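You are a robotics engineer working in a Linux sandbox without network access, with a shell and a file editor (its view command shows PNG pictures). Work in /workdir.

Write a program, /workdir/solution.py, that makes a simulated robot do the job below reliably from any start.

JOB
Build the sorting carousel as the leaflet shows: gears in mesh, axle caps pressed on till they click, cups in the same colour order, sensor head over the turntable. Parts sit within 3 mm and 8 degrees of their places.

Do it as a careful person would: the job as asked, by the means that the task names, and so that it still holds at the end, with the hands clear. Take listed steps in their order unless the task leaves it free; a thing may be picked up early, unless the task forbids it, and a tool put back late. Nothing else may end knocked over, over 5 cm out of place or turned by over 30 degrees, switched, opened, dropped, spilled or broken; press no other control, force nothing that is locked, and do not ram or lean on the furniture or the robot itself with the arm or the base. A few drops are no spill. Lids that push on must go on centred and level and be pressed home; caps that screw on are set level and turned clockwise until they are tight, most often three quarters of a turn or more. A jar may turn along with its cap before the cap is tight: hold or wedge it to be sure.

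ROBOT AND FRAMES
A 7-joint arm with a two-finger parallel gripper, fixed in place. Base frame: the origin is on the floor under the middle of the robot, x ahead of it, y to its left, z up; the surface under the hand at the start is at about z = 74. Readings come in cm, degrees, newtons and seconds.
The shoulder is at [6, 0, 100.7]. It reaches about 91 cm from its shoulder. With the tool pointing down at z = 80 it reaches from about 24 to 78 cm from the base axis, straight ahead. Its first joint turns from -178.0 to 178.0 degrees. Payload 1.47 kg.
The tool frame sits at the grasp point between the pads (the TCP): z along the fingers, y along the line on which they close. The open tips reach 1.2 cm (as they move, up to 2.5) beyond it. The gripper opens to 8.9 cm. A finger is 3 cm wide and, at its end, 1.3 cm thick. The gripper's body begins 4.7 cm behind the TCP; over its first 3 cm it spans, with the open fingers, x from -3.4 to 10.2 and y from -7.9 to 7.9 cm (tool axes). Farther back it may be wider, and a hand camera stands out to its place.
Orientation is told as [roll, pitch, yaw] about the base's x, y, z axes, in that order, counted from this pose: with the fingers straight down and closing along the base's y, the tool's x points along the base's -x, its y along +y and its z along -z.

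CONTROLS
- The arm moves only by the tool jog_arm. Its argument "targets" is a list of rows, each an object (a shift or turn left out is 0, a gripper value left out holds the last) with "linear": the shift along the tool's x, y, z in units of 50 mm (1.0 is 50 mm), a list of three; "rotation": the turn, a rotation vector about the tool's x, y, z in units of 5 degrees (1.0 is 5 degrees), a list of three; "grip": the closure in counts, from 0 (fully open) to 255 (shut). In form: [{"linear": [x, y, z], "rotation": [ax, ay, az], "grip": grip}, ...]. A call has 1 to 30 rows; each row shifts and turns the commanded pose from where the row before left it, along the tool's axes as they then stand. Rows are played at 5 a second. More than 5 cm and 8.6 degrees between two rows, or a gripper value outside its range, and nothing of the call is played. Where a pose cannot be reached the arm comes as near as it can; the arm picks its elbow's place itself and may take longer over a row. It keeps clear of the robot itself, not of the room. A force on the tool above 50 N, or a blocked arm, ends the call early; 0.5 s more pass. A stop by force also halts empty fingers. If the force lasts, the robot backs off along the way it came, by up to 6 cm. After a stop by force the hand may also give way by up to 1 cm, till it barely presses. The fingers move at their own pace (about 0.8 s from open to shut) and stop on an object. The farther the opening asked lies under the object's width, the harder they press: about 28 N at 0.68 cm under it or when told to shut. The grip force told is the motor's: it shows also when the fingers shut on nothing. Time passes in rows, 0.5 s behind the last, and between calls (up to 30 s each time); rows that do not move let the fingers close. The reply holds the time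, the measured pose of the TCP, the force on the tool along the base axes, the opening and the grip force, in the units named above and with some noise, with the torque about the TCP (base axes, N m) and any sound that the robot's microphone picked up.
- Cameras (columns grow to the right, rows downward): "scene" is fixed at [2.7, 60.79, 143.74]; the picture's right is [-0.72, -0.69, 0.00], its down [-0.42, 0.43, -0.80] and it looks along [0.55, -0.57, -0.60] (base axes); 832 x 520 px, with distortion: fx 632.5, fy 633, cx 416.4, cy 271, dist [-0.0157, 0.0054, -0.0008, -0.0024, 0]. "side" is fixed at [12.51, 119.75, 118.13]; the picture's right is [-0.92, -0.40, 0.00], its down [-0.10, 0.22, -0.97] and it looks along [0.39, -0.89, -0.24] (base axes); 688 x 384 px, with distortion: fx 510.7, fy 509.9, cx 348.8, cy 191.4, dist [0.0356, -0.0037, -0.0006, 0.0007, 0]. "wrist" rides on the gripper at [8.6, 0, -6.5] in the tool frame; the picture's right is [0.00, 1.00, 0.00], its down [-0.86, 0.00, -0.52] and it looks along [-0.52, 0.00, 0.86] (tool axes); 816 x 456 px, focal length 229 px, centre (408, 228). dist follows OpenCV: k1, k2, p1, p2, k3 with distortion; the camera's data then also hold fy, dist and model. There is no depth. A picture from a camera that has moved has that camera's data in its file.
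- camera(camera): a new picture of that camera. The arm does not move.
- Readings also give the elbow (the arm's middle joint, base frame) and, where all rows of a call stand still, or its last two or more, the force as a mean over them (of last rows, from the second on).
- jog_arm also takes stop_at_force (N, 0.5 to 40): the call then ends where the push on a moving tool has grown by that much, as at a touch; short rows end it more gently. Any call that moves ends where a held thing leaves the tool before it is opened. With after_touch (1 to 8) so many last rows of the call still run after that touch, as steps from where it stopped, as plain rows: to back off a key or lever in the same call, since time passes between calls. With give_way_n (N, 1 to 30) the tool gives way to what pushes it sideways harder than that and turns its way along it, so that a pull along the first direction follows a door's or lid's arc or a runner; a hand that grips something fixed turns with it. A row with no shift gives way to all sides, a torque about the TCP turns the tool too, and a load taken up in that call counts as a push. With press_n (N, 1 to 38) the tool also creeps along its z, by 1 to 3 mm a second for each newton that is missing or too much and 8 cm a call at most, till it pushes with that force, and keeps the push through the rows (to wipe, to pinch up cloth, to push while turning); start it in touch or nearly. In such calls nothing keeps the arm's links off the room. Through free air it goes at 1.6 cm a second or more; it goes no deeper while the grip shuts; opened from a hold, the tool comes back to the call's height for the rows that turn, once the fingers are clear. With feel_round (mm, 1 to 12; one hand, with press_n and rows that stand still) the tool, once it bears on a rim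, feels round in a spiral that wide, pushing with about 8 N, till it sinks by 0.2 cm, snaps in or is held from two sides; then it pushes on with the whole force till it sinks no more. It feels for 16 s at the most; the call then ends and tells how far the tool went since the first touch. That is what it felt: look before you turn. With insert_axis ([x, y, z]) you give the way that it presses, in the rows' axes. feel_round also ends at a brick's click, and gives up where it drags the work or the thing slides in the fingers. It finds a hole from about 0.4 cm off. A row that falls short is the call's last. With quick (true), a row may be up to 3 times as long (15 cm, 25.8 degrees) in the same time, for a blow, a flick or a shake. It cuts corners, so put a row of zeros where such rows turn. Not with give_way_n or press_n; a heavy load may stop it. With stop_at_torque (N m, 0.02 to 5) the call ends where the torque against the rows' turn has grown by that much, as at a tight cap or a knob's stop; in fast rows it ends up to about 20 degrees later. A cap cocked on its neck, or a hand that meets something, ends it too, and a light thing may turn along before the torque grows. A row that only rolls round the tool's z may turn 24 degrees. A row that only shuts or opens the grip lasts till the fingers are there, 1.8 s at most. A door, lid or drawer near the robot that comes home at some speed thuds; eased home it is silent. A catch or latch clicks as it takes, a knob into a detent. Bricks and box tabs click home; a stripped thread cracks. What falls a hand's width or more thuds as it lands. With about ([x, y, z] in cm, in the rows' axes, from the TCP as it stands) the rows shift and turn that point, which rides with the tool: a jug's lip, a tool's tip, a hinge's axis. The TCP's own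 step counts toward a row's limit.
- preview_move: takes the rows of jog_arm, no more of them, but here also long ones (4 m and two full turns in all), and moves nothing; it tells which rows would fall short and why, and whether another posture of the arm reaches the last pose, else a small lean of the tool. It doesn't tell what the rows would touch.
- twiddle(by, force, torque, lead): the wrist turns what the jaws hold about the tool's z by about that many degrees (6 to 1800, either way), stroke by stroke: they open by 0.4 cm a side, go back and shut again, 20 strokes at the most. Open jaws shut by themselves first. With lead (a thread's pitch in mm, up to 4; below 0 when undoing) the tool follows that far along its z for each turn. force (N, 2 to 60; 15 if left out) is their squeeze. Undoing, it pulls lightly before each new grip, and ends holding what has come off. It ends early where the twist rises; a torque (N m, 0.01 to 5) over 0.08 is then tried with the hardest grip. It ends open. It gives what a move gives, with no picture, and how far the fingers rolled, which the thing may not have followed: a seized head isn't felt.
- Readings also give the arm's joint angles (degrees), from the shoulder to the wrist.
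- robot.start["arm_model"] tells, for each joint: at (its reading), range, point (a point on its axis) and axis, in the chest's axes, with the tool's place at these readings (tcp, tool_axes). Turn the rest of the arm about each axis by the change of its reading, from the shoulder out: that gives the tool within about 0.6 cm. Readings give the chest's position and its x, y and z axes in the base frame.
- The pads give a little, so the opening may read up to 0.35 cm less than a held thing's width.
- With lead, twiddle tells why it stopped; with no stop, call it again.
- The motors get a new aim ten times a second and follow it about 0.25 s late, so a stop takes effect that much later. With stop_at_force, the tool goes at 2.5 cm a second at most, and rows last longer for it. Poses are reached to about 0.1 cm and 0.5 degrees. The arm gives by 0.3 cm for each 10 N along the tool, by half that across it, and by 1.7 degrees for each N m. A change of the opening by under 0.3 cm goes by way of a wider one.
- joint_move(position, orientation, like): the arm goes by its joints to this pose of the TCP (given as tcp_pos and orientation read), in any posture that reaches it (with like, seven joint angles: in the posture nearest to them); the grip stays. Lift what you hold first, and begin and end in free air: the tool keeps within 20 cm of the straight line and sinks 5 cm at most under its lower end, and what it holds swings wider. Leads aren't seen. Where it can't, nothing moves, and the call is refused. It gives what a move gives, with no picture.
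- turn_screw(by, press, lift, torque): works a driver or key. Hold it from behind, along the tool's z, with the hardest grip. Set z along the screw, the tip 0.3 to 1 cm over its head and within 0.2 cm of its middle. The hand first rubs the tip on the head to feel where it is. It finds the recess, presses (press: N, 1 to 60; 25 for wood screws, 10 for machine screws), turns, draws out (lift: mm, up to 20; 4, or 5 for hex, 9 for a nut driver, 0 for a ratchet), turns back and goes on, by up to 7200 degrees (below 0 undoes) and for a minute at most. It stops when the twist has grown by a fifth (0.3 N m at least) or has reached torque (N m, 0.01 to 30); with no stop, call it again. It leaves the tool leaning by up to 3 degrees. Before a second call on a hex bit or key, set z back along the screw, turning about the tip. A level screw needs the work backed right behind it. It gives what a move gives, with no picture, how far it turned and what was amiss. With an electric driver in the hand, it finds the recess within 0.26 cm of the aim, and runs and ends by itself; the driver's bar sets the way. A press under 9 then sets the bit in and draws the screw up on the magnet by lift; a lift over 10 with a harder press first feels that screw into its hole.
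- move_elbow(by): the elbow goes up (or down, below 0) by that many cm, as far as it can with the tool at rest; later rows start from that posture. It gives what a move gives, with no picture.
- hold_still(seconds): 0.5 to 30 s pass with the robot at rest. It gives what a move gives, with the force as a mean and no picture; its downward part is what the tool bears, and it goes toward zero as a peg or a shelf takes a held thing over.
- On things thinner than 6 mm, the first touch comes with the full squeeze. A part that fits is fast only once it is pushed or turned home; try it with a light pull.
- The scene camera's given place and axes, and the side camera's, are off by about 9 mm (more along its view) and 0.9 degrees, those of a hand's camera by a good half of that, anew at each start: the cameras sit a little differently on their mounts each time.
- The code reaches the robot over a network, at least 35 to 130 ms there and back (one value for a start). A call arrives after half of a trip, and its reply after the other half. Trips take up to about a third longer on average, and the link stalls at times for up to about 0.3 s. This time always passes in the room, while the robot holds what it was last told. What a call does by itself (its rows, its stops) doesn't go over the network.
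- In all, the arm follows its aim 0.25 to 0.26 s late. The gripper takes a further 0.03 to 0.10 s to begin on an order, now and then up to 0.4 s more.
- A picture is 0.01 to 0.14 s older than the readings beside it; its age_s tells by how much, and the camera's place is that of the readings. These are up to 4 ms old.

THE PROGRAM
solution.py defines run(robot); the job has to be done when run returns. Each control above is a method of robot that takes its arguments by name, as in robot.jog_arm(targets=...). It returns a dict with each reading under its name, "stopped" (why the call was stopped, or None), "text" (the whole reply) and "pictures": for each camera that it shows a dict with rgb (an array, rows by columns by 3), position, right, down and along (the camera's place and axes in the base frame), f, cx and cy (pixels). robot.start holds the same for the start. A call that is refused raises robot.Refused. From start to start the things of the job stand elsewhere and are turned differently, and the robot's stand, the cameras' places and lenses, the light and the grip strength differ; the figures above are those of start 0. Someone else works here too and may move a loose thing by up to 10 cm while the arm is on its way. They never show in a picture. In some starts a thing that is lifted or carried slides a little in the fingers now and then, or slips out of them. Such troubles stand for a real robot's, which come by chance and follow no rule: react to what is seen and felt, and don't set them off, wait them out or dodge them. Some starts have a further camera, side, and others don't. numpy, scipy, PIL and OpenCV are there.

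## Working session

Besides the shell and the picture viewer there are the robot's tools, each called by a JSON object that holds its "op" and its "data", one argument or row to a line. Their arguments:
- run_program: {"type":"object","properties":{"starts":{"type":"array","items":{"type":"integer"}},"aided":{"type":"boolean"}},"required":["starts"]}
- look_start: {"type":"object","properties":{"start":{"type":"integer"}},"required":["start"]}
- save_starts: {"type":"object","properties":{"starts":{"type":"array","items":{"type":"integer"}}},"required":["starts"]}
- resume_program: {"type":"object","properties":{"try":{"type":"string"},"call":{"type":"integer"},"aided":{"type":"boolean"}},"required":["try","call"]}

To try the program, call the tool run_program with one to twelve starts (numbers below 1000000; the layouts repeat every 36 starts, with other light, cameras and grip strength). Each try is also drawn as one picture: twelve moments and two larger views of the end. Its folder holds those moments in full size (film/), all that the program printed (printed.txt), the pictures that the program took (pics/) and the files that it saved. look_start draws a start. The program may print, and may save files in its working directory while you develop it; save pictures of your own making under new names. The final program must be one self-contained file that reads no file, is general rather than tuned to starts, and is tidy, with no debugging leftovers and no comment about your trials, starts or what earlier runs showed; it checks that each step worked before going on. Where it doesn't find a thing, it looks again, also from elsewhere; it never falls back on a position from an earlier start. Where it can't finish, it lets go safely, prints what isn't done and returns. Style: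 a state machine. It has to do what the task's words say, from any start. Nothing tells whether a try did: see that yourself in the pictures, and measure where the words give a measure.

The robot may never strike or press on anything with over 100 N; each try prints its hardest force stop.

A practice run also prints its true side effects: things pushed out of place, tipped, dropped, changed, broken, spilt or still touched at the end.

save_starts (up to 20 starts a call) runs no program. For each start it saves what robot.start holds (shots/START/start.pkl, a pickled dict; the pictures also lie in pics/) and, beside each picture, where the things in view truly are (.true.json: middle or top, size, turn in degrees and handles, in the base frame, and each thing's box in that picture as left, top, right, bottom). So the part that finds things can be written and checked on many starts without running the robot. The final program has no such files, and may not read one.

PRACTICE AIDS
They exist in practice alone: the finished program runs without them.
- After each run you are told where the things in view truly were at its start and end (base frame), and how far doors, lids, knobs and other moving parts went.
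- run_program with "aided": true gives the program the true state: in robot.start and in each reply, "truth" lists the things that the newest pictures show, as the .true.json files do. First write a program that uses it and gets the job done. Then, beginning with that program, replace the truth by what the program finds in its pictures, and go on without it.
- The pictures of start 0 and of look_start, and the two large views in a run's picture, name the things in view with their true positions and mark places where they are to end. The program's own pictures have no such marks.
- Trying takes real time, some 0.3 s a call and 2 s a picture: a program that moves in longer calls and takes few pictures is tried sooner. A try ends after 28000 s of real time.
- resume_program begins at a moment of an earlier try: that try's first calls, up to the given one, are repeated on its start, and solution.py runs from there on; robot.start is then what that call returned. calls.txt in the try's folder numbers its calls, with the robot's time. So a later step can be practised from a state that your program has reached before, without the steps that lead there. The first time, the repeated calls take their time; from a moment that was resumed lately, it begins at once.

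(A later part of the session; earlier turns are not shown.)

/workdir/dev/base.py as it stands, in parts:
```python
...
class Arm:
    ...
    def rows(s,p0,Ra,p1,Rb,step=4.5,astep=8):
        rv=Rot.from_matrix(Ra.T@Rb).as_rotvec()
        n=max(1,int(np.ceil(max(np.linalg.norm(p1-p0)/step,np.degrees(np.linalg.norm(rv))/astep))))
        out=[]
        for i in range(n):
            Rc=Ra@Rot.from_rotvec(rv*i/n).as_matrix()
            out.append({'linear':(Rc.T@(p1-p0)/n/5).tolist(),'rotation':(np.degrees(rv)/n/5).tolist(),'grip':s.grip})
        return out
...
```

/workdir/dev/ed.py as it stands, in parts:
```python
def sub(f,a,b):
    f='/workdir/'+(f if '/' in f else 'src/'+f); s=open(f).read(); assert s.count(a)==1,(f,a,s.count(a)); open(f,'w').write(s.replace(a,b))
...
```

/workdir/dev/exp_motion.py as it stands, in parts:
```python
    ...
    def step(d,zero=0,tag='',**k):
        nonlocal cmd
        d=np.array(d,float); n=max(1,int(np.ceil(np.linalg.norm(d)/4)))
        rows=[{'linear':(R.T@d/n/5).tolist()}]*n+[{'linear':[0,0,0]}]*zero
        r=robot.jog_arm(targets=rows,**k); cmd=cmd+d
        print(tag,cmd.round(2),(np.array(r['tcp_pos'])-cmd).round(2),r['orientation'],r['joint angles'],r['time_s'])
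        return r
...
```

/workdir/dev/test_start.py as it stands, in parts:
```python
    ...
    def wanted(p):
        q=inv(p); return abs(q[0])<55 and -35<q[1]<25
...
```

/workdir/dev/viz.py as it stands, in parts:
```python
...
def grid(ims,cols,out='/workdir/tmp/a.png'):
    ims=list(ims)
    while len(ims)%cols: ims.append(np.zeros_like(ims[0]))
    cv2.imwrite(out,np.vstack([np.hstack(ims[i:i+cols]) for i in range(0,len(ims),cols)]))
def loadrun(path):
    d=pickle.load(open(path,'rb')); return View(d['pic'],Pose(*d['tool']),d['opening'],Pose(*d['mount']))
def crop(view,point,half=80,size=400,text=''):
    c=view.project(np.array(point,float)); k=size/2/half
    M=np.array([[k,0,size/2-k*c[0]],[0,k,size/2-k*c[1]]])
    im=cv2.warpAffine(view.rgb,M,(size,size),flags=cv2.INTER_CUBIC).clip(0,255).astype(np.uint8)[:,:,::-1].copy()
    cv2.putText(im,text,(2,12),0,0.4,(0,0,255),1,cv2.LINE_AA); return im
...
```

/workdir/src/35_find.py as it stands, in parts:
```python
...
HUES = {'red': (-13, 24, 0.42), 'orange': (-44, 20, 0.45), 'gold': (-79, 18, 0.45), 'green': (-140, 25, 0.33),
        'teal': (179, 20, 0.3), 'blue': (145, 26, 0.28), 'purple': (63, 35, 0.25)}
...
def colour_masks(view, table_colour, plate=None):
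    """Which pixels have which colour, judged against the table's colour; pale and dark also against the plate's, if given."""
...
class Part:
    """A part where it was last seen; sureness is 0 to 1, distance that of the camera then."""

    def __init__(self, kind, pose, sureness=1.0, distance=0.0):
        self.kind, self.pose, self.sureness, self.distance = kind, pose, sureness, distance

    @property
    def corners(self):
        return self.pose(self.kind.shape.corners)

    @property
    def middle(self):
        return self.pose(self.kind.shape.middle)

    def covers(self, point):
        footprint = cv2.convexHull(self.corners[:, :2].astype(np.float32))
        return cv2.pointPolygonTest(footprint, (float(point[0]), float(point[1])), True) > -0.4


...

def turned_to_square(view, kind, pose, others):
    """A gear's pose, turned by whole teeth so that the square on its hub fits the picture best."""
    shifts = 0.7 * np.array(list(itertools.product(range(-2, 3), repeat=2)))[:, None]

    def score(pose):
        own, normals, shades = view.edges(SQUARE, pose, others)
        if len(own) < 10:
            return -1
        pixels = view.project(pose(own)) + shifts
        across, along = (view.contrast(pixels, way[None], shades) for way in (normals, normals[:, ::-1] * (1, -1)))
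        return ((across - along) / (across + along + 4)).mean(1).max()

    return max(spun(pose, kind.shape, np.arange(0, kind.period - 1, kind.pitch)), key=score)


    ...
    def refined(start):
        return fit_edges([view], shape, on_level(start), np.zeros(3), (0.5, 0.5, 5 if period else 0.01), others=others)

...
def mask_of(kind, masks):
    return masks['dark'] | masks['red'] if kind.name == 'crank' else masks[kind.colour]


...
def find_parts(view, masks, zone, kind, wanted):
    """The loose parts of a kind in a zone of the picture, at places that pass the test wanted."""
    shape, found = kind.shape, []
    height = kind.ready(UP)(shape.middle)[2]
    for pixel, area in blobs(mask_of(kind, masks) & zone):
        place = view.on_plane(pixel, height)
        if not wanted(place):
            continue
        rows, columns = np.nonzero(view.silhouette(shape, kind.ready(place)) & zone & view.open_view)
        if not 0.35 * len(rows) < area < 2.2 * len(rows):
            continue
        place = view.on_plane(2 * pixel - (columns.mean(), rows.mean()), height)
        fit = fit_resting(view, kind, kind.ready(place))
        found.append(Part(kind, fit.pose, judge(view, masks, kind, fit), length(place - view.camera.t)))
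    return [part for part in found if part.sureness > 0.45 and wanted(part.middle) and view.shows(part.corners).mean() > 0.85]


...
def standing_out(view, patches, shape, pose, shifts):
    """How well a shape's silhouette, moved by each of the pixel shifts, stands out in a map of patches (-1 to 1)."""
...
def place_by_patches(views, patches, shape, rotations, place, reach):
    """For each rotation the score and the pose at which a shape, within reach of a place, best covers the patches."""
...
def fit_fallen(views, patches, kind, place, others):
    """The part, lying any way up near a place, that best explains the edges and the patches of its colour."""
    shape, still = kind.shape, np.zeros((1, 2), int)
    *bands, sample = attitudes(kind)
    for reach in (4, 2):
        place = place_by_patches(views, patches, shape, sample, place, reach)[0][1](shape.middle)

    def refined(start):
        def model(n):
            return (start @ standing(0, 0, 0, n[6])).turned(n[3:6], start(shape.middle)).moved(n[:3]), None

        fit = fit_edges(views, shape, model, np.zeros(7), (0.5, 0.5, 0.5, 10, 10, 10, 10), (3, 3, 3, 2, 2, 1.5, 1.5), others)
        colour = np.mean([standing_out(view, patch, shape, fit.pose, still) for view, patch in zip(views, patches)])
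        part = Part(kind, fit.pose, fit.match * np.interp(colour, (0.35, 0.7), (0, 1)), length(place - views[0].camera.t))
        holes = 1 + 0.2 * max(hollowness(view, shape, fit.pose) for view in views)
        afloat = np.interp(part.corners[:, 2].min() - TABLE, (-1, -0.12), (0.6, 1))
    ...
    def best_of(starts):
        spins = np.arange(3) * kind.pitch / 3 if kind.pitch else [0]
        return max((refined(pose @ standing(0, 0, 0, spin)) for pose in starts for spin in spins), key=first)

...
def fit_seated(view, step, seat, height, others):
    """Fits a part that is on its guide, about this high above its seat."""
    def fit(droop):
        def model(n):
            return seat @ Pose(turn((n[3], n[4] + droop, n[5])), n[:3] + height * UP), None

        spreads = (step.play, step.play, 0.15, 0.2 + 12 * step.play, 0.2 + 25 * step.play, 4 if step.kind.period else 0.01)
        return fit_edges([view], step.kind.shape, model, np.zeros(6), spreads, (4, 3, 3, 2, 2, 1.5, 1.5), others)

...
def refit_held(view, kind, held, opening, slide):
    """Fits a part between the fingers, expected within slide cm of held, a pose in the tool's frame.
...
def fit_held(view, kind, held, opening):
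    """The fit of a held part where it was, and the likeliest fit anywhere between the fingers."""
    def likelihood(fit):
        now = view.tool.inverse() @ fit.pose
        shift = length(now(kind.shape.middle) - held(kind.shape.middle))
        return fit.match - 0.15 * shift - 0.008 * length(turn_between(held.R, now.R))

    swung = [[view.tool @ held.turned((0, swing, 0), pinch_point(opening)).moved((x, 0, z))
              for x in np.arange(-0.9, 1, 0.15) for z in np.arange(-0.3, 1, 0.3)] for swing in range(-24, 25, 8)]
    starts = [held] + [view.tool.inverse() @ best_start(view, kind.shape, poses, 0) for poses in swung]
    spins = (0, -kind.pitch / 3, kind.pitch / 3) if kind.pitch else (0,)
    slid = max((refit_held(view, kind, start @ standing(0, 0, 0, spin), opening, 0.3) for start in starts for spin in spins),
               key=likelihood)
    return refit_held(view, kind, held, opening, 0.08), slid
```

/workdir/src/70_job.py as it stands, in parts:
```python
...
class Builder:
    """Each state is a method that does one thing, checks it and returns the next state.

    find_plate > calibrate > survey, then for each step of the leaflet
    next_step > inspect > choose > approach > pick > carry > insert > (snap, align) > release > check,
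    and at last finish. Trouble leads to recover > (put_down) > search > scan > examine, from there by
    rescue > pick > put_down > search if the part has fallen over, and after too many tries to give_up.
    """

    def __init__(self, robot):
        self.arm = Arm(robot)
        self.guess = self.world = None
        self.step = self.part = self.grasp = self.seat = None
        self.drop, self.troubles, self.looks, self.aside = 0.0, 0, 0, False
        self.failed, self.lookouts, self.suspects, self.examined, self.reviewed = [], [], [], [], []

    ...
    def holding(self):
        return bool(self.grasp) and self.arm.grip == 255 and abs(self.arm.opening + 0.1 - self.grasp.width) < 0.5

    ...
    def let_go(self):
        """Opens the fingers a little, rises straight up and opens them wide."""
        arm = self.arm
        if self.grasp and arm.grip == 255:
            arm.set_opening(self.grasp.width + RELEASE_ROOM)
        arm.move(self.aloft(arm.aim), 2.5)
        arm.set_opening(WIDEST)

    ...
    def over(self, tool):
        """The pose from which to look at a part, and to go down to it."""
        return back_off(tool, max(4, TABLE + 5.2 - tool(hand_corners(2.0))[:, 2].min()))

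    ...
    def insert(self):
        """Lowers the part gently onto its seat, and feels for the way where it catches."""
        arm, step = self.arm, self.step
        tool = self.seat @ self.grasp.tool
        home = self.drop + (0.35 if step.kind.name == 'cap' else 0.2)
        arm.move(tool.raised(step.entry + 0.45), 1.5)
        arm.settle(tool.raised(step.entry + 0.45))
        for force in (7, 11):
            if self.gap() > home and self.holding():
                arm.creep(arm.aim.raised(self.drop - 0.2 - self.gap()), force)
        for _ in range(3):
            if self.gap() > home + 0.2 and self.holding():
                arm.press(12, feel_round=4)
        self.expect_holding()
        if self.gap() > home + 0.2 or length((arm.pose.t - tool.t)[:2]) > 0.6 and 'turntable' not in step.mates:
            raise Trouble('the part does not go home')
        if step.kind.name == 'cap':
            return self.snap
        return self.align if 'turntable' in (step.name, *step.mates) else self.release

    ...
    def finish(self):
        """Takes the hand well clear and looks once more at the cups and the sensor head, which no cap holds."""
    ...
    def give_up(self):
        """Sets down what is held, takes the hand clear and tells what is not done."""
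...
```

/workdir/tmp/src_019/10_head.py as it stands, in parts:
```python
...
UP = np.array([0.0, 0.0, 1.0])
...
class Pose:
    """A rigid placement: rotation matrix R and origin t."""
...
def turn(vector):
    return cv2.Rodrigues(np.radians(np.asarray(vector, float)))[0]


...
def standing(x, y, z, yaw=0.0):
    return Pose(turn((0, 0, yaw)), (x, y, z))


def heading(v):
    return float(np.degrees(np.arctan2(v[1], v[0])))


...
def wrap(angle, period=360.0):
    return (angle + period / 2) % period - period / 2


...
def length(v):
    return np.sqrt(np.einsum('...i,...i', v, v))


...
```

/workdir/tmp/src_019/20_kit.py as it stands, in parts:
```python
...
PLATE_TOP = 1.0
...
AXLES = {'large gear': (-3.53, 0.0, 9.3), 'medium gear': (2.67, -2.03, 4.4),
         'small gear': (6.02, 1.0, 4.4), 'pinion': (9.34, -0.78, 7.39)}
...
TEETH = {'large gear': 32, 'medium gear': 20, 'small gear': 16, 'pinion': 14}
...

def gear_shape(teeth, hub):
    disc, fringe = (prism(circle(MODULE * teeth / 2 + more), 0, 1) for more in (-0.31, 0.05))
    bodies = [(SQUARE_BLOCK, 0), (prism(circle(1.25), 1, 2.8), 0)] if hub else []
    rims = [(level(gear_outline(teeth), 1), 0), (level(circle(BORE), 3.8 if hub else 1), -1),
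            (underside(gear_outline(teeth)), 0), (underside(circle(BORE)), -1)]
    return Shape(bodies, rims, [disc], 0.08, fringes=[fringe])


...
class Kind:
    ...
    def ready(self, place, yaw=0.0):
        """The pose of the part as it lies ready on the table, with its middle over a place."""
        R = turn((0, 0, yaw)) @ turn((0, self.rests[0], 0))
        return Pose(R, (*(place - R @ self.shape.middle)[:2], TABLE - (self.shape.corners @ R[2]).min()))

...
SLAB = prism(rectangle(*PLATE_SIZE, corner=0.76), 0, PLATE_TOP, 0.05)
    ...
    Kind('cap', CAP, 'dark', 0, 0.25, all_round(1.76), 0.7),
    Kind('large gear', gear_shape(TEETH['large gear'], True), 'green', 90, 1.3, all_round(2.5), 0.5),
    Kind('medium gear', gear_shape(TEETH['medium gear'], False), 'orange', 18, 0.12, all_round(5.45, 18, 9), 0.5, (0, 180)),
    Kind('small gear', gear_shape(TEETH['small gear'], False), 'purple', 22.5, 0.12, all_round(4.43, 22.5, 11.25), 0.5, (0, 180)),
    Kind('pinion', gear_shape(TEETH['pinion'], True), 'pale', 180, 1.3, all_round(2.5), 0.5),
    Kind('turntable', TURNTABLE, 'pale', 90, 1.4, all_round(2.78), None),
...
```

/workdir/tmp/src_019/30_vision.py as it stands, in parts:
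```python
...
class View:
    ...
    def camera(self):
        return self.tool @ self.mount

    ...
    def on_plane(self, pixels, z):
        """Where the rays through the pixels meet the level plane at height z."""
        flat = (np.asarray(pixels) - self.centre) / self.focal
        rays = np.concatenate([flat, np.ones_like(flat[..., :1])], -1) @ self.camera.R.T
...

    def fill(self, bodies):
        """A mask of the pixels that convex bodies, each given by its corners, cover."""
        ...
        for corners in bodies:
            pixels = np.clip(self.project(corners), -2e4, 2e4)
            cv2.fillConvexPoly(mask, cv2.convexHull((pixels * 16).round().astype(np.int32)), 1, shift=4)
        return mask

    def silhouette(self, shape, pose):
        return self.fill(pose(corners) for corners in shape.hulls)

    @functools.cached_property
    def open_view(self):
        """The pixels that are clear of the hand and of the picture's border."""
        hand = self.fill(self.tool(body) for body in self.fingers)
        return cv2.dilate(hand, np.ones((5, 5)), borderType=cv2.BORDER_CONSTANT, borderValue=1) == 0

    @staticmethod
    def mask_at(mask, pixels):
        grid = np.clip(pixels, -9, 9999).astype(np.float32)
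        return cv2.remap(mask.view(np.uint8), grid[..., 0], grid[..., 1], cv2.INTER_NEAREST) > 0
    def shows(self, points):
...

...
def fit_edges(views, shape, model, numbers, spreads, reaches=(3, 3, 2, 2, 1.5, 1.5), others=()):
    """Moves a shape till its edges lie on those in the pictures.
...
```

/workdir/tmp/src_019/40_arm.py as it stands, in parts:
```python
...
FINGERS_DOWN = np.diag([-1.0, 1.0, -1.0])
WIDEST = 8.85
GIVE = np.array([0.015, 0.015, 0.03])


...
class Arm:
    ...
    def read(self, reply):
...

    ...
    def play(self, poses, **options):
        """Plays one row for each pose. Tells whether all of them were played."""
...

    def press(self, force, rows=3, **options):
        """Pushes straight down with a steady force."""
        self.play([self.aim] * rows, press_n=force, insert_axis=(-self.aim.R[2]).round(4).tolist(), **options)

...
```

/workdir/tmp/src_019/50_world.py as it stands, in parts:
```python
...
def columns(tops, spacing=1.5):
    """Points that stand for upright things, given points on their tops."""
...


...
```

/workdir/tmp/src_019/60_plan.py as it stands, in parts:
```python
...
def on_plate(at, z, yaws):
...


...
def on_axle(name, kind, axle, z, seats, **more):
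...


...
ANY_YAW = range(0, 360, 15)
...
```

```bash
cd /workdir && cat src/*.py > tmp/plain.py && awk 'length>120{print FILENAME":"FNR": "length": "$0}' src/*.py | cut -c1-200; python - <<'E'
import ast,re
s=open('/workdir/tmp/plain.py').read(); t=ast.parse(s)
names=[n.name for n in ast.walk(t) if isinstance(n,(ast.FunctionDef,ast.ClassDef))]+[x.id for n in t.body if isinstance(n,ast.Assign) for g in n.targets for x in ast.walk(g) if isinstance(x,ast.Name)]+[x.attr for x in ast.walk(t) if isinstance(x,ast.Attribute) and isinstance(x.ctx,ast.Store)]
print([n for n in set(names) if len(re.findall(r'\b'+n+r'\b',s))<2])
E
```

```text
src/20_kit.py:116: 124:     Kind('medium gear', gear_shape(TEETH['medium gear'], False), 'orange', 18, 0.12, all_round(5.45, 18, 9), 0.5, (0, 180)),
src/20_kit.py:117: 130:     Kind('small gear', gear_shape(TEETH['small gear'], False), 'purple', 22.5, 0.12, all_round(4.43, 22.5, 11.25), 0.5, (0, 180)),
src/35_find.py:12: 126:     """Which pixels have which colour, judged against the table's colour; pale and dark also against the plate's, if given."""
src/35_find.py:18: 123:     masks = {name: (abs(wrap(hue - middle)) < width) & (strength > least) for name, (middle, width, least) in HUES.items()}
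src/35_find.py:185: 126:     return [part for part in found if part.sureness > 0.45 and wanted(part.middle) and view.shows(part.corners).mean() > 0.85]
src/35_find.py:219: 130:         scores = np.mean([standing_out(view, patch, shape, pose, shift) for view, patch, shift in zip(views, patches, shifts)], 0)
src/35_find.py:267: 125:         fit = fit_edges(views, shape, model, np.zeros(7), (0.5, 0.5, 0.5, 10, 10, 10, 10), (3, 3, 3, 2, 2, 1.5, 1.5), others)
src/35_find.py:269: 122:         part = Part(kind, fit.pose, fit.match * np.interp(colour, (0.35, 0.7), (0, 1)), length(place - views[0].camera.t))
src/35_find.py:305: 123:         spreads = (step.play, step.play, 0.15, 0.2 + 12 * step.play, 0.2 + 25 * step.play, 4 if step.kind.period else 0.01)
src/35_find.py:324: 121:     return fit_edges([view], kind.shape, model, np.zeros(5), (slide, 0.05, slide, 10 * slide, 2 if kind.pitch else 0.01))
src/35_find.py:338: 125:     slid = max((refit_held(view, kind, start @ standing(0, 0, 0, spin), opening, 0.3) for start in starts for spin in spins),
src/40_arm.py:192: 125:         return int(np.interp(self.asked_opening, (0, 0.81, 1.88, 3.69, 5.4, 7.21, WIDEST), (255, 230, 200, 150, 100, 50, 0)))
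src/50_world.py:73: 130:         """A map of a kind's colour: 1 where nothing known accounts for it, -1 where it is absent, 0 where there is no telling."""
src/50_world.py:79: 122:         plate = (view.fill([self.plate(SLAB)]) > view.fill(part.corners for part in self.built.values())) & view.open_view
src/50_world.py:80: 124:         return np.float32(np.where(mask_of(kind, colour_masks(view, self.table_colour, plate)), new, -1.0 * view.open_view))
src/60_plan.py:69: 121:     return on_axle(f'bush for the {axle}', 'bush', axle, PLATE_TOP, on_plate(AXLES[axle], PLATE_TOP, ANY_YAW), slack=2.0)
src/70_job.py:308: 123:             return wrap(world.plate.yaw - (pose.yaw if self.step.name == 'turntable' else heading(pose.t - axle) - 45), 90)
src/70_job.py:393: 128:         """Lists where to look for the part: below the hand, where it last lay, and all over, each time a little differently."""
['__matmul__', '__call__', 'run']
```

```bash
cd /workdir && python - <<'E'
import sys; sys.path.insert(0,'dev')
from ed import *
K,F,A,W,P,J='20_kit.py','35_find.py','40_arm.py','50_world.py','60_plan.py','70_job.py'
sub(K,"""def gear_shape(teeth, hub):
    disc,""","""def gear_shape(name, hub=False):
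    teeth = TEETH[name]
    disc,""")
sub(K,"gear_shape(TEETH['large gear'], True)","gear_shape('large gear', hub=True)")
sub(K,"gear_shape(TEETH['pinion'], True)","gear_shape('pinion', hub=True)")
sub(K,"gear_shape(TEETH['medium gear'], False)","gear_shape('medium gear')")
sub(K,"gear_shape(TEETH['small gear'], False)","gear_shape('small gear')")
sub(F,'''    """Which pixels have which colour, judged against the table's colour; pale and dark also against the plate's, if given."""''',
'''    """Which pixels have which colour, judged against the table's colour.

    Within the mask of the plate, if it is given, pale and dark are judged against the plate's as well.
    """''')
sub(F,'''    masks = {name: (abs(wrap(hue - middle)) < width) & (strength > least) for name, (middle, width, least) in HUES.items()}''',
'''    masks = {name: (abs(wrap(hue - middle)) < width) & (strength > least)
             for name, (middle, width, least) in HUES.items()}''')
sub(F,'''        rows, columns = np.nonzero(view.silhouette(shape, kind.ready(place)) & zone & view.open_view)
        if not 0.35 * len(rows) < area < 2.2 * len(rows):
            continue
        place = view.on_plane(2 * pixel - (columns.mean(), rows.mean()), height)''',
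'''        expected = view.pixels[(view.silhouette(shape, kind.ready(place)) > 0) & zone & view.open_view]
        if not 0.35 * len(expected) < area < 2.2 * len(expected):
            continue
        place = view.on_plane(2 * pixel - expected.mean(0), height)''')
sub('30_vision.py','''    @property
    def pixels(self):''','''    @functools.cached_property
    def pixels(self):''')
sub(F,'''    return [part for part in found if part.sureness > 0.45 and wanted(part.middle) and view.shows(part.corners).mean() > 0.85]''',
'''    return [part for part in found
            if part.sureness > 0.45 and wanted(part.middle) and view.shows(part.corners).mean() > 0.85]''')
sub(F,'''        scores = np.mean([standing_out(view, patch, shape, pose, shift) for view, patch, shift in zip(views, patches, shifts)], 0)''',
'''        scores = np.mean([standing_out(view, patch, shape, pose, shift)
                          for view, patch, shift in zip(views, patches, shifts)], 0)''')
sub(F,'''        fit = fit_edges(views, shape, model, np.zeros(7), (0.5, 0.5, 0.5, 10, 10, 10, 10), (3, 3, 3, 2, 2, 1.5, 1.5), others)''',
'''        fit = fit_edges(views, shape, model, np.zeros(7), [0.5] * 3 + [10] * 4, (3, 3, 3, 2, 2, 1.5, 1.5), others)''')
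sub(F,'''        part = Part(kind, fit.pose, fit.match * np.interp(colour, (0.35, 0.7), (0, 1)), length(place - views[0].camera.t))''',
'''        part = Part(kind, fit.pose, fit.match * np.interp(colour, (0.35, 0.7), (0, 1)), distance)''')
sub(F,'''        place = place_by_patches(views, patches, shape, sample, place, reach)[0][1](shape.middle)
''','''        place = place_by_patches(views, patches, shape, sample, place, reach)[0][1](shape.middle)
    distance = length(place - views[0].camera.t)
''')
sub(F,'''    def fit(droop):
        def model(n):
            return seat @ Pose(turn((n[3], n[4] + droop, n[5])), n[:3] + height * UP), None

        spreads = (step.play, step.play, 0.15, 0.2 + 12 * step.play, 0.2 + 25 * step.play, 4 if step.kind.period else 0.01)
''','''    spreads = (step.play, step.play, 0.15, 0.2 + 12 * step.play, 0.2 + 25 * step.play, 4 if step.kind.period else 0.01)

    def fit(droop):
        def model(n):
            return seat @ Pose(turn((n[3], n[4] + droop, n[5])), n[:3] + height * UP), None

''')
sub(F,'''    return fit_edges([view], kind.shape, model, np.zeros(5), (slide, 0.05, slide, 10 * slide, 2 if kind.pitch else 0.01))''',
'''    spreads = (slide, 0.05, slide, 10 * slide, 2 if kind.pitch else 0.01)
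    return fit_edges([view], kind.shape, model, np.zeros(5), spreads)''')
sub(F,'''    spins = (0, -kind.pitch / 3, kind.pitch / 3) if kind.pitch else (0,)
    slid = max((refit_held(view, kind, start @ standing(0, 0, 0, spin), opening, 0.3) for start in starts for spin in spins),
               key=likelihood)
''','''    slid = max((refit_held(view, kind, start, opening, 0.3) for start in with_teeth_spun(kind, starts)), key=likelihood)
''')
sub(F,'''        spins = np.arange(3) * kind.pitch / 3 if kind.pitch else [0]
        return max((refined(pose @ standing(0, 0, 0, spin)) for pose in starts for spin in spins), key=first)''',
'''        return max(map(refined, with_teeth_spun(kind, starts)), key=first)''')
sub(F,'''def turned_to_square(''','''def with_teeth_spun(kind, poses):
    """These poses and, for a gear, the same a third of a tooth to either side."""
    spins = (0, -kind.pitch / 3, kind.pitch / 3) if kind.pitch else (0,)
    return [pose @ standing(0, 0, 0, spin) for pose in poses for spin in spins]


def turned_to_square(''')
sub(A,'''        return int(np.interp(self.asked_opening, (0, 0.81, 1.88, 3.69, 5.4, 7.21, WIDEST), (255, 230, 200, 150, 100, 50, 0)))''',
'''        return int(np.interp(self.asked_opening, OPENINGS, CLOSURES))''')
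sub(A,'''WIDEST = 8.85
GIVE = np.array([0.015, 0.015, 0.03])
''','''WIDEST, SHUT = 8.85, 255
OPENINGS, CLOSURES = (0, 0.81, 1.88, 3.69, 5.4, 7.21, WIDEST), (SHUT, 230, 200, 150, 100, 50, 0)
GIVE = np.array([0.015, 0.015, 0.03])
''')
sub(A,'''    def press(self, force, rows=3, **options):
        """Pushes straight down with a steady force."""
        self.play([self.aim] * rows, press_n=force, insert_axis=(-self.aim.R[2]).round(4).tolist(), **options)''',
'''    def feel_in(self):
        """Pushes straight down with a steady force, and feels round for a hole."""
        self.play([self.aim] * 3, press_n=12, feel_round=4, insert_axis=(-self.aim.R[2]).round(4).tolist())''')
sub(J,'arm.press(12, feel_round=4)','arm.feel_in()')
sub(J,'self.arm.grip == 255 and abs','self.arm.grip == SHUT and abs')
sub(J,'and arm.grip == 255:','and arm.grip == SHUT:')
sub(W,'''        """A map of a kind's colour: 1 where nothing known accounts for it, -1 where it is absent, 0 where there is no telling."""
        new = view.fill(part.corners for part in (*self.loose, *self.built.values()) if part.kind.colour == kind.colour)
        new = cv2.dilate(new, np.ones((5, 5))) == 0''','''        """A map of a kind's colour: 1 where nothing known accounts for it, -1 where it is absent, else 0."""
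        alike = [part.corners for part in (*self.loose, *self.built.values()) if part.kind.colour == kind.colour]
        new = cv2.dilate(view.fill(alike), np.ones((5, 5))) == 0''')
sub(W,'''        plate = (view.fill([self.plate(SLAB)]) > view.fill(part.corners for part in self.built.values())) & view.open_view
        return np.float32(np.where(mask_of(kind, colour_masks(view, self.table_colour, plate)), new, -1.0 * view.open_view))''',
'''        plate = view.fill([self.plate(SLAB)]) > view.fill(part.corners for part in self.built.values())
        masks = colour_masks(view, self.table_colour, plate & view.open_view)
        return np.float32(np.where(mask_of(kind, masks), new, -1.0 * view.open_view))''')
sub(P,'''    return on_axle(f'bush for the {axle}', 'bush', axle, PLATE_TOP, on_plate(AXLES[axle], PLATE_TOP, ANY_YAW), slack=2.0)''',
'''    seats = on_plate(AXLES[axle], PLATE_TOP, ANY_YAW)
    return on_axle(f'bush for the {axle}', 'bush', axle, PLATE_TOP, seats, slack=2.0)''')
sub(J,'''            return wrap(world.plate.yaw - (pose.yaw if self.step.name == 'turntable' else heading(pose.t - axle) - 45), 90)''',
'''            yaw = pose.yaw if self.step.name == 'turntable' else heading(pose.t - axle) - 45
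            return wrap(world.plate.yaw - yaw, 90)''')
sub(J,'''        """Lists where to look for the part: below the hand, where it last lay, and all over, each time a little differently."""''',
'''        """Lists where to look for the part: below the hand, where it last lay, and all over, each time differently."""''')
sub(J,'''    and at last finish. Trouble leads to recover > (put_down) > search > scan > examine, from there by
    rescue > pick > put_down > search if the part has fallen over, and after too many tries to give_up.
''','''    and at last finish. Trouble leads to recover > (put_down) > search > scan > examine, and from there back to
    inspect, or by rescue > pick > put_down > search if the part has fallen over. Too much trouble leads to give_up.
''')
E
awk 'length>120{print FILENAME":"FNR": "length}' src/*.py; dev/build.sh '{}'; python dev/surv.py 019_start11 019_start14 | cut -c1-200 | tail
```

```text
019_start11 edge -27.0 caps 4 miss [] extra [] weakest (0.71, 'blue cup')
019_start14 edge -27.0 caps 5 miss [] extra [] weakest (0.65, 'pinion')
```

{"op": "run_program", "data": {
  "starts": [5,15,16,17,21,22]
}}

```text
start 5: the program ran to its end; ended at 817 s after 356 calls; force stops 0; side effects: none; picture: runs/021_start5/film.png
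truly, at the start (base frame, cm): large gear middle [74.0, 16.0, 75.9], turned -65.0 degrees; medium gear middle [77.8, -0.6, 74.5], turned 8.0 degrees; small gear middle [69.0, 5.1, 74.5], turned -41.0 degrees; pinion middle [44.8, 22.2, 75.9], turned 175.0 degrees; brass bush middle [31.7, 49.6, 74.7], turned -86.0 degrees; brass bush middle [27.6, 33.8, 74.7], turned -12.0 degrees; brass bush middle [18.9, 39.9, 74.7], turned -92.0 degrees; brass bush middle [38.0, 45.7, 74.7], turned -17.0 degrees; turntable middle [40.0, 63.9, 75.5], turned -63.0 degrees; red sorting cup middle [27.4, 41.9, 75.2], turned -52.0 degrees; green sorting cup middle [45.8, 50.8, 75.2], turned 58.0 degrees; blue sorting cup middle [20.0, 56.5, 75.2], turned -144.0 degrees; yellow sorting cup middle [29.5, 26.9, 75.2], turned 146.0 degrees; crank handle middle [68.6, -11.9, 75.8], turned 89.0 degrees; square mast middle [59.8, 4.9, 74.7], turned 24.0 degrees; sensor head middle [84.6, 5.1, 75.2], turned 152.0 degrees
truly, at the end (base frame, cm): large gear middle [51.5, 34.8, 78.3], turned -45.0 degrees; medium gear middle [54.5, 29.0, 76.9], turned -47.0 degrees; small gear middle [58.9, 28.8, 76.9], turned -71.0 degrees; pinion middle [60.1, 25.2, 78.3], turned 42.0 degrees; brass bush middle [60.1, 25.1, 75.7], turned -126.0 degrees; brass bush middle [54.5, 29.0, 75.7], turned -45.0 degrees; brass bush middle [59.0, 28.8, 75.7], turned -139.0 degrees; brass bush middle [51.5, 34.8, 75.7], turned -102.0 degrees; turntable middle [51.5, 34.8, 80.8], turned -45.0 degrees; red sorting cup middle [55.7, 34.8, 81.0], turned -98.0 degrees; green sorting cup middle [51.5, 39.1, 81.0], turned 104.0 degrees; blue sorting cup middle [47.2, 34.9, 81.0], turned -100.0 degrees; yellow sorting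 cup middle [51.5, 30.5, 81.0], turned -171.0 degrees; crank handle middle [59.0, 24.3, 81.1], turned -138.0 degrees; square mast middle [45.5, 40.8, 80.1], turned -135.0 degrees; sensor head middle [47.2, 39.1, 84.5], turned -45.0 degrees
The carousel is built.
real 909 calls 355

start 15: the program ran to its end; ended at 799 s after 342 calls; force stops 0; side effects: none; picture: runs/021_start15/film.png
truly, at the start (base frame, cm): large gear middle [64.0, -17.5, 75.9], turned 17.0 degrees; medium gear middle [60.2, -31.7, 74.5], turned -37.0 degrees; small gear middle [44.7, -27.8, 74.5], turned -136.0 degrees; pinion middle [40.6, -34.8, 75.9], turned -85.0 degrees; brass bush middle [64.9, 26.5, 74.7], turned 174.0 degrees; brass bush middle [44.9, 18.7, 74.7], turned 132.0 degrees; brass bush middle [56.0, -24.6, 74.7], turned 98.0 degrees; brass bush middle [38.7, 11.4, 74.7], turned -26.0 degrees; turntable middle [64.9, 38.3, 75.5], turned 18.0 degrees; red sorting cup middle [41.5, 45.9, 75.2], turned 39.0 degrees; green sorting cup middle [38.6, 25.7, 75.2], turned -1.0 degrees; blue sorting cup middle [34.5, 17.5, 75.2], turned 23.0 degrees; yellow sorting cup middle [46.5, -2.3, 75.2], turned 20.0 degrees; crank handle middle [40.2, -13.2, 75.8], turned 73.0 degrees; square mast middle [34.1, -21.1, 74.7], turned 3.0 degrees; sensor head middle [38.9, 4.0, 75.2], turned 84.0 degrees
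truly, at the end (base frame, cm): large gear middle [56.0, 8.2, 78.3], turned 90.0 degrees; medium gear middle [54.0, 2.0, 76.9], turned -110.0 degrees; small gear middle [57.0, -1.4, 76.9], turned -139.0 degrees; pinion middle [55.2, -4.7, 78.3], turned -5.0 degrees; brass bush middle [54.0, 2.0, 75.7], turned 143.0 degrees; brass bush middle [56.0, 8.2, 75.7], turned 41.0 degrees; brass bush middle [55.3, -4.7, 75.7], turned 126.0 degrees; brass bush middle [57.0, -1.4, 75.7], turned -43.0 degrees; turntable middle [56.0, 8.2, 80.8], turned 91.0 degrees; red sorting cup middle [59.2, 5.2, 81.0], turned -35.0 degrees; green sorting cup middle [59.0, 11.3, 81.0], turned 0.0 degrees; blue sorting cup middle [52.9, 11.1, 81.0], turned -51.0 degrees; yellow sorting cup middle [53.1, 5.1, 81.0], turned 80.0 degrees; crank handle middle [53.8, -4.5, 81.1], turned 175.0 degrees; square mast middle [56.0, 16.6, 80.1], turned 180.0 degrees; sensor head middle [56.0, 14.3, 84.5], turned -90.0 degrees
The carousel is built.
real 886 calls 341

start 16: the program ran to its end; ended at 793 s after 368 calls; force stops 0; side effects: none; picture: runs/021_start16/film.png
truly, at the start (base frame, cm): large gear middle [66.8, -20.8, 75.9], turned -86.0 degrees; medium gear middle [55.6, -24.8, 74.5], turned 1.0 degrees; small gear middle [68.0, -38.6, 74.5], turned -166.0 degrees; pinion middle [56.5, -14.6, 75.9], turned -24.0 degrees; brass bush middle [48.8, 6.2, 74.7], turned -136.0 degrees; brass bush middle [65.7, 21.9, 74.7], turned 39.0 degrees; brass bush middle [37.7, -3.6, 74.7], turned -165.0 degrees; brass bush middle [45.3, -6.9, 74.7], turned -59.0 degrees; turntable middle [70.4, 39.7, 75.5], turned -133.0 degrees; red sorting cup middle [39.3, 25.4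, 75.2], turned -76.0 degrees; green sorting cup middle [48.5, 30.4, 75.2], turned 21.0 degrees; blue sorting cup middle [55.8, 26.1, 75.2], turned -122.0 degrees; yellow sorting cup middle [40.8, 6.1, 75.2], turned -78.0 degrees; crank handle middle [45.1, -32.9, 75.8], turned 42.0 degrees; square mast middle [39.5, -20.1, 74.7], turned 0.0 degrees; sensor head middle [45.3, -20.0, 75.2], turned -119.0 degrees
truly, at the end (base frame, cm): large gear middle [61.0, 8.2, 78.3], turned 0.0 degrees; medium gear middle [59.0, 2.0, 76.9], turned -74.0 degrees; small gear middle [62.0, -1.4, 76.9], turned 154.0 degrees; pinion middle [60.2, -4.7, 78.3], turned -5.0 degrees; brass bush middle [59.0, 2.0, 75.7], turned 60.0 degrees; brass bush middle [61.0, 8.2, 75.7], turned 23.0 degrees; brass bush middle [60.2, -4.7, 75.7], turned 176.0 degrees; brass bush middle [62.0, -1.4, 75.7], turned -48.0 degrees; turntable middle [61.0, 8.2, 80.8], turned -89.0 degrees; red sorting cup middle [64.1, 5.1, 81.0], turned -165.0 degrees; green sorting cup middle [64.0, 11.2, 81.0], turned 52.0 degrees; blue sorting cup middle [58.0, 11.2, 81.0], turned 164.0 degrees; yellow sorting cup middle [58.1, 5.1, 81.0], turned -48.0 degrees; crank handle middle [58.8, -4.5, 81.1], turned 175.0 degrees; square mast middle [61.0, 16.6, 80.1], turned 180.0 degrees; sensor head middle [61.0, 14.3, 84.5], turned -90.0 degrees
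The carousel is built.
real 879 calls 367

start 17: the program ran to its end; ended at 1012 s after 394 calls; force stops 0; side effects: none; picture: runs/021_start17/film.png
truly, at the start (base frame, cm): large gear middle [66.6, -24.9, 75.9], turned 25.0 degrees; medium gear middle [64.6, -36.1, 74.5], turned -14.0 degrees; small gear middle [54.4, -44.8, 74.5], turned 110.0 degrees; pinion middle [41.5, -40.3, 75.9], turned 102.0 degrees; brass bush middle [72.4, -15.5, 74.7], turned 54.0 degrees; brass bush middle [38.7, 22.4, 74.7], turned -29.0 degrees; brass bush middle [47.9, -6.7, 74.7], turned -95.0 degrees; brass bush middle [50.1, -38.9, 74.7], turned -93.0 degrees; turntable middle [68.8, 25.7, 75.5], turned 107.0 degrees; red sorting cup middle [40.4, 9.2, 75.2], turned -5.0 degrees; green sorting cup middle [47.6, 0.0, 75.2], turned 56.0 degrees; blue sorting cup middle [46.7, 11.6, 75.2], turned -10.0 degrees; yellow sorting cup middle [42.5, 35.4, 75.2], turned -86.0 degrees; crank handle middle [41.2, -10.9, 75.8], turned -143.0 degrees; square mast middle [36.5, -30.7, 74.7], turned -1.0 degrees; sensor head middle [54.6, -28.9, 75.2], turned 136.0 degrees
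truly, at the end (base frame, cm): large gear middle [61.0, -1.8, 78.3], turned 90.0 degrees; medium gear middle [59.0, -8.0, 76.9], turned -92.0 degrees; small gear middle [62.0, -11.4, 76.9], turned 85.0 degrees; pinion middle [60.2, -14.7, 78.3], turned -5.0 degrees; brass bush middle [61.0, -1.8, 75.7], turned 138.0 degrees; brass bush middle [62.0, -11.4, 75.7], turned -74.0 degrees; brass bush middle [59.0, -8.0, 75.7], turned 118.0 degrees; brass bush middle [60.3, -14.7, 75.7], turned -89.0 degrees; turntable middle [61.0, -1.8, 80.8], turned 180.0 degrees; red sorting cup middle [64.0, -4.9, 81.0], turned -96.0 degrees; green sorting cup middle [64.1, 1.2, 81.0], turned 86.0 degrees; blue sorting cup middle [58.0, 1.2, 81.0], turned -70.0 degrees; yellow sorting cup middle [58.0, -4.8, 81.0], turned -87.0 degrees; crank handle middle [58.8, -14.5, 81.1], turned 175.0 degrees; square mast middle [61.0, 6.6, 80.1], turned 180.0 degrees; sensor head middle [61.0, 4.3, 84.5], turned -90.0 degrees
The carousel is built.
real 1140 calls 393

start 21: the program ran to its end; ended at 1236 s after 442 calls; force stops 0; side effects: none; picture: runs/021_start21/film.png
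truly, at the start (base frame, cm): large gear middle [45.0, -48.9, 75.9], turned -94.0 degrees; medium gear middle [34.8, -45.0, 74.5], turned -47.0 degrees; small gear middle [43.2, -20.2, 74.5], turned 144.0 degrees; pinion middle [43.4, -9.2, 75.9], turned -125.0 degrees; brass bush middle [50.7, 16.2, 74.7], turned -159.0 degrees; brass bush middle [38.0, -1.3, 74.7], turned 58.0 degrees; brass bush middle [57.0, 18.7, 74.7], turned -5.0 degrees; brass bush middle [48.1, -27.3, 74.7], turned 95.0 degrees; turntable middle [68.1, 25.5, 75.5], turned 165.0 degrees; red sorting cup middle [49.5, 22.9, 75.2], turned 38.0 degrees; green sorting cup middle [42.0, 5.5, 75.2], turned -132.0 degrees; blue sorting cup middle [41.8, 32.4, 75.2], turned 55.0 degrees; yellow sorting cup middle [36.0, -8.3, 75.2], turned -63.0 degrees; crank handle middle [56.3, -37.8, 75.8], turned -88.0 degrees; square mast middle [35.5, -31.9, 74.7], turned 7.0 degrees; sensor head middle [34.9, -19.3, 75.2], turned -132.0 degrees
truly, at the end (base frame, cm): large gear middle [56.0, -1.8, 78.3], turned 89.0 degrees; medium gear middle [54.0, -8.0, 76.9], turned -109.0 degrees; small gear middle [57.0, -11.4, 76.9], turned 108.0 degrees; pinion middle [55.2, -14.7, 78.3], turned 176.0 degrees; brass bush middle [56.0, -1.8, 75.7], turned -128.0 degrees; brass bush middle [57.0, -11.4, 75.7], turned 54.0 degrees; brass bush middle [55.2, -14.7, 75.7], turned -64.0 degrees; brass bush middle [54.0, -8.0, 75.7], turned 83.0 degrees; turntable middle [56.0, -1.8, 80.8], turned 180.0 degrees; red sorting cup middle [59.1, -4.9, 81.0], turned -79.0 degrees; green sorting cup middle [59.1, 1.2, 81.0], turned -103.0 degrees; blue sorting cup middle [53.0, 1.2, 81.0], turned -40.0 degrees; yellow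 sorting cup middle [52.9, -4.8, 81.0], turned -4.0 degrees; crank handle middle [53.8, -14.5, 81.1], turned 176.0 degrees; square mast middle [56.0, 6.7, 80.1], turned 180.0 degrees; sensor head middle [56.0, 4.4, 84.5], turned -90.0 degrees
bush for the large gear: the arm did not get there (stopped in row 7: the held thing left the tool; the commanded pose is now the measured one)
red cup: the arm did not get there (stopped in row 14: the held thing left the tool; the commanded pose is now the measured one)
blue cup: the arm did not get there (stopped in row 15: the held thing left the tool; the commanded pose is now the measured one)
blue cup: the arm did not get there (stopped in row 7: the held thing left the tool; the commanded pose is now the measured one)
The carousel is built.
real 1368 calls 441

start 22: the program ran to its end; ended at 962 s after 381 calls; force stops 0; side effects: none; picture: runs/021_start22/film.png
truly, at the start (base frame, cm): large gear middle [65.2, -19.8, 75.9], turned -66.0 degrees; medium gear middle [62.5, -38.4, 74.5], turned -3.0 degrees; small gear middle [45.2, -29.2, 74.5], turned 144.0 degrees; pinion middle [54.9, -20.0, 75.9], turned 166.0 degrees; brass bush middle [31.8, 24.2, 74.7], turned -110.0 degrees; brass bush middle [37.0, -10.1, 74.7], turned -52.0 degrees; brass bush middle [54.9, 21.3, 74.7], turned 11.0 degrees; brass bush middle [59.2, -31.8, 74.7], turned 146.0 degrees; turntable middle [52.5, 32.0, 75.5], turned 92.0 degrees; red sorting cup middle [39.1, 27.6, 75.2], turned -99.0 degrees; green sorting cup middle [41.3, 13.6, 75.2], turned 100.0 degrees; blue sorting cup middle [67.5, 16.8, 75.2], turned 113.0 degrees; yellow sorting cup middle [37.6, 4.8, 75.2], turned -26.0 degrees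; crank handle middle [47.8, -46.9, 75.8], turned -24.0 degrees; square mast middle [33.6, -22.4, 74.7], turned 16.0 degrees; sensor head middle [41.8, -37.4, 75.2], turned 62.0 degrees
truly, at the end (base frame, cm): large gear middle [56.0, 3.2, 78.3], turned 1.0 degrees; medium gear middle [53.9, -3.0, 76.9], turned -75.0 degrees; small gear middle [57.0, -6.4, 76.9], turned 132.0 degrees; pinion middle [55.3, -9.7, 78.3], turned 175.0 degrees; brass bush middle [57.0, -6.3, 75.7], turned -157.0 degrees; brass bush middle [54.0, -3.1, 75.7], turned 170.0 degrees; brass bush middle [56.0, 3.2, 75.7], turned 41.0 degrees; brass bush middle [55.2, -9.7, 75.7], turned 148.0 degrees; turntable middle [56.0, 3.2, 80.8], turned 1.0 degrees; red sorting cup middle [59.1, 0.1, 81.0], turned 171.0 degrees; green sorting cup middle [59.0, 6.3, 81.0], turned 130.0 degrees; blue sorting cup middle [53.0, 6.1, 81.0], turned 55.0 degrees; yellow sorting cup middle [53.1, 0.1, 81.0], turned 5.0 degrees; crank handle middle [53.8, -9.6, 81.1], turned 175.0 degrees; square mast middle [56.0, 11.6, 80.1], turned 180.0 degrees; sensor head middle [56.0, 9.3, 84.5], turned -90.0 degrees
The carousel is built.
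real 1084 calls 380
```

```bash
cd /workdir; cp -r src tmp/src_021; ls runs/021_start21 | grep -v '^[sv][0-9]'; dev/sum.sh 021_start{5,15,16,17,21,22} | grep -E '^==|!!|E#|FEEL|A[^ ]+ A|C#.* C#|\[([^ ]+ ){4}|heard|ASIDE' | cut -c1-420
```

```text
calls.txt
film
film.png
log.txt
pics
printed.txt
solution.py
== 021_start5
calibrate [None] ->11 cpu 2.7 match 0.94 [ 1.01 0.8 -0.02 -0.08 0.11 -0.46 0.53 0.65 1.72] plate [54.01 32.3 74. ] -45.02
bush small: A0.87/c0.95/l0 A0.95/c0.94/l0 C#61 c1.08 0.65/0.84 g0.25 K#68 [0.62 0.39 0.52]
== 021_start15
calibrate [None] ->11 cpu 2.4 match 0.93 [-0.48 0.14 -2.96 0.15 0.41 0.52 -0.34 -0.02 -0.16] plate [56.02 4.64 74. ] -89.96
large: A0.81/c0.13/l0 A0.85/c0.13/l0 C#88 c0.00 0.79/0.80 g0.01 K#94 [0.94 0.94 0.23]
crank: I0.81 A0.86/c0.72/l0 C#203 c0.53 0.88/0.86 FEEL g0.01 K#211 [0.71 0.71 0.34]
== 021_start16
calibrate [None] ->11 cpu 2.7 match 0.94 [ 0.47 -0.39 2.85 0.16 -0.1 0.09 -0.49 0.36 -0.18] plate [60.97 4.61 74. ] -90.15
== 021_start17
calibrate [None] ->11 cpu 2.5 match 0.90 [ 0.49 -0.35 0.04 -0.54 -0.31 -0.07 -0.05 -0.33 -0.49] plate [60.99 -5.35 74. ] -89.96
pinion: I0.92,0.87 A0.75/c0.41/l0 A0.73/c0.19/l0 C#152 c0.06 0.70/0.80 g0.02 K#159 [0.77 0.67 0.37]
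cap small: A1.00/c1.47/l0 A1.00/c1.46/l0 C#187 c1.19 1.00/1.00 g0.07 s-0.01 K#199 [0.54 0.16 0.16]
crank: I0.74 A0.81/c0.72/l0 C#223 c0.61 0.56/0.71 C#225 c1.16 0.65/0.65 FEEL g0.37 K#235 [0.54 0.55 0.33]
mast: E#360 0.96/a0/z0.00 A0.93/c0.30/l35 C#369 c0.00 / g-0.08 K#377 [0.91 0.91 0.85]
== 021_start21
calibrate [None] ->11 cpu 2.7 match 0.89 [-0.5 -0.87 -0.1 -0.05 -0.59 -0.37 -0.08 -0.5 0.87] plate [56. -5.37 74. ] -90.10
bush large: <survey23> A0.87/c2.68/l10 C#29 c2.11 / !!the arm did not get there (stopped in ro!! E#43 0.92/a0/z0.00 A0.92/c2.68/l10 C#50 c1.95 0.68/0.73 g1.01 K#56 [0.78 0.69 0.59]
pinion: I0.85,0.85 A0.64/c0.18/l0 C#151 c0.01 0.56/0.72 C#153 c0.00 0.79/0.79 g-0.05 K#159 [0.67 0.61 0.3]
crank: I0.73 A0.80/c0.72/l0 C#219 c0.46 0.57/0.58 g-0.01 K#227 [0.31 0.47 0.32 0.68 0.63 0.41]
red cup: I0.79 A0.80/c0.91/l0 C#273 c0.52 / !!the arm did not get there (stopped in ro!! E#284 0.72/a0/z0.00 I0.80 A0.77/c0.91/l0 C#293 c0.68 0.62/0.70 g0.03 K#300 [0.88 0.87 0.26]
blue cup: I0.66 A0.82/c0.91/l0 C#327 c0.55 / !!the arm did not get there (stopped in ro!! E#338 0.70/a0/z0.00 I0.67 A0.68/c0.91/l0 C#346 c0.72 / !!the arm did not get there (stopped in ro!! E#357 0.68/a0/z0.00 I0.66 A0.69/c0.93/l0 C#367 c0.82 0.68/0.73 g0.02 K#373 [0.67 0.64 0.16]
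mast: E#411 0.97/a0/z0.00 A0.77/c0.32/l35 C#418 c0.00 / g-0.01 K#426 [0.91 0.91 0.83]
== 021_start22
calibrate [None] ->11 cpu 2.9 match 0.93 [ 0.46 0.64 3.01 -0.13 0.55 -0.26 0.22 0.2 0.53] plate [55.96 -0.36 74. ] -89.99
mast: E#346 0.98/a0/z0.00 A0.94/c0.73/l35 C#353 c0.00 / g0.09 K#363 [0.98 0.94 0.88]
```

```bash
cd /workdir && cat dev/surv.py; grep -h "^survey" runs/021_start{17,21,22}/log.txt | grep -o "mast[^;]*;" ; cat > tmp/t5.py <<'E'
import sys,glob; sys.path.insert(0,'/workdir/dev')
from viz import *
ims=[]
for n,at in ((17,(36.5,-30.7,74.7)),(21,(35.5,-31.9,74.7)),(22,(33.6,-22.4,74.7))):
    R=f'/workdir/runs/021_start{n}/'
    fs=sorted(glob.glob(R+'v*.pkl'))[5:11]
    for f in fs:
        v=loadrun(f); ims.append(crop(v,at,90,210,f'{n} {f[-7:-4]}'))
grid(ims,6)
E
python tmp/t5.py
```

```text
import sys,json,glob; sys.path.insert(0,'/workdir/dev')
from viz import *
NAMES={'brass bush':'bush','axle cap':'cap','crank handle':'crank','square mast':'mast'}
for R in sys.argv[1:]:
    n=R.split('start')[1]; D=f'/workdir/runs/{R}'
    fs=sorted(glob.glob(D+'/v*.pkl'))
    b=state(D+'/s011.pkl'); W=b.world
    for f in fs[5:11]:
        v=loadrun(f); W.note(v,list(KINDS.values()),np.inf)
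    tr=json.load(open(f'/workdir/shots/{int(n)%36}/pics/000_scene.true.json'))['things']+json.load(open(f'/workdir/shots/{int(n)%36}/pics/000_wrist.true.json'))['things']
    tr=list({tuple(t['centre']):t for t in tr}.values()); used=[]; miss=[]
    for t in tr:
        name=NAMES.get(t['name'],t['name'].replace(' sorting','')); ps=[p for p in W.loose if p.kind.name==name and length((p.middle-t['centre'])[:2])<1]
        used+=ps
        if not ps: miss.append((name,W.plate.inverse()(t['centre'])[:2].round(0)))
    print(R,'edge',W.near_edge,'caps',sum(p.kind.name=='cap' for p in W.loose),'miss',miss,'extra',[(p.kind.name,W.plate.inverse()(p.middle)[:2].round(0),round(p.sureness,2)) for p in W.loose if p not in used and p.kind.name!='cap'],'weakest',min((round(p.sureness,2),p.kind.name) for p in used),flush=True)
mast [ 36.5 -30.8] 0.92;
mast [ 35.5 -32. ] 0.92;
mast [ 33.6 -22.4] 0.99;
```

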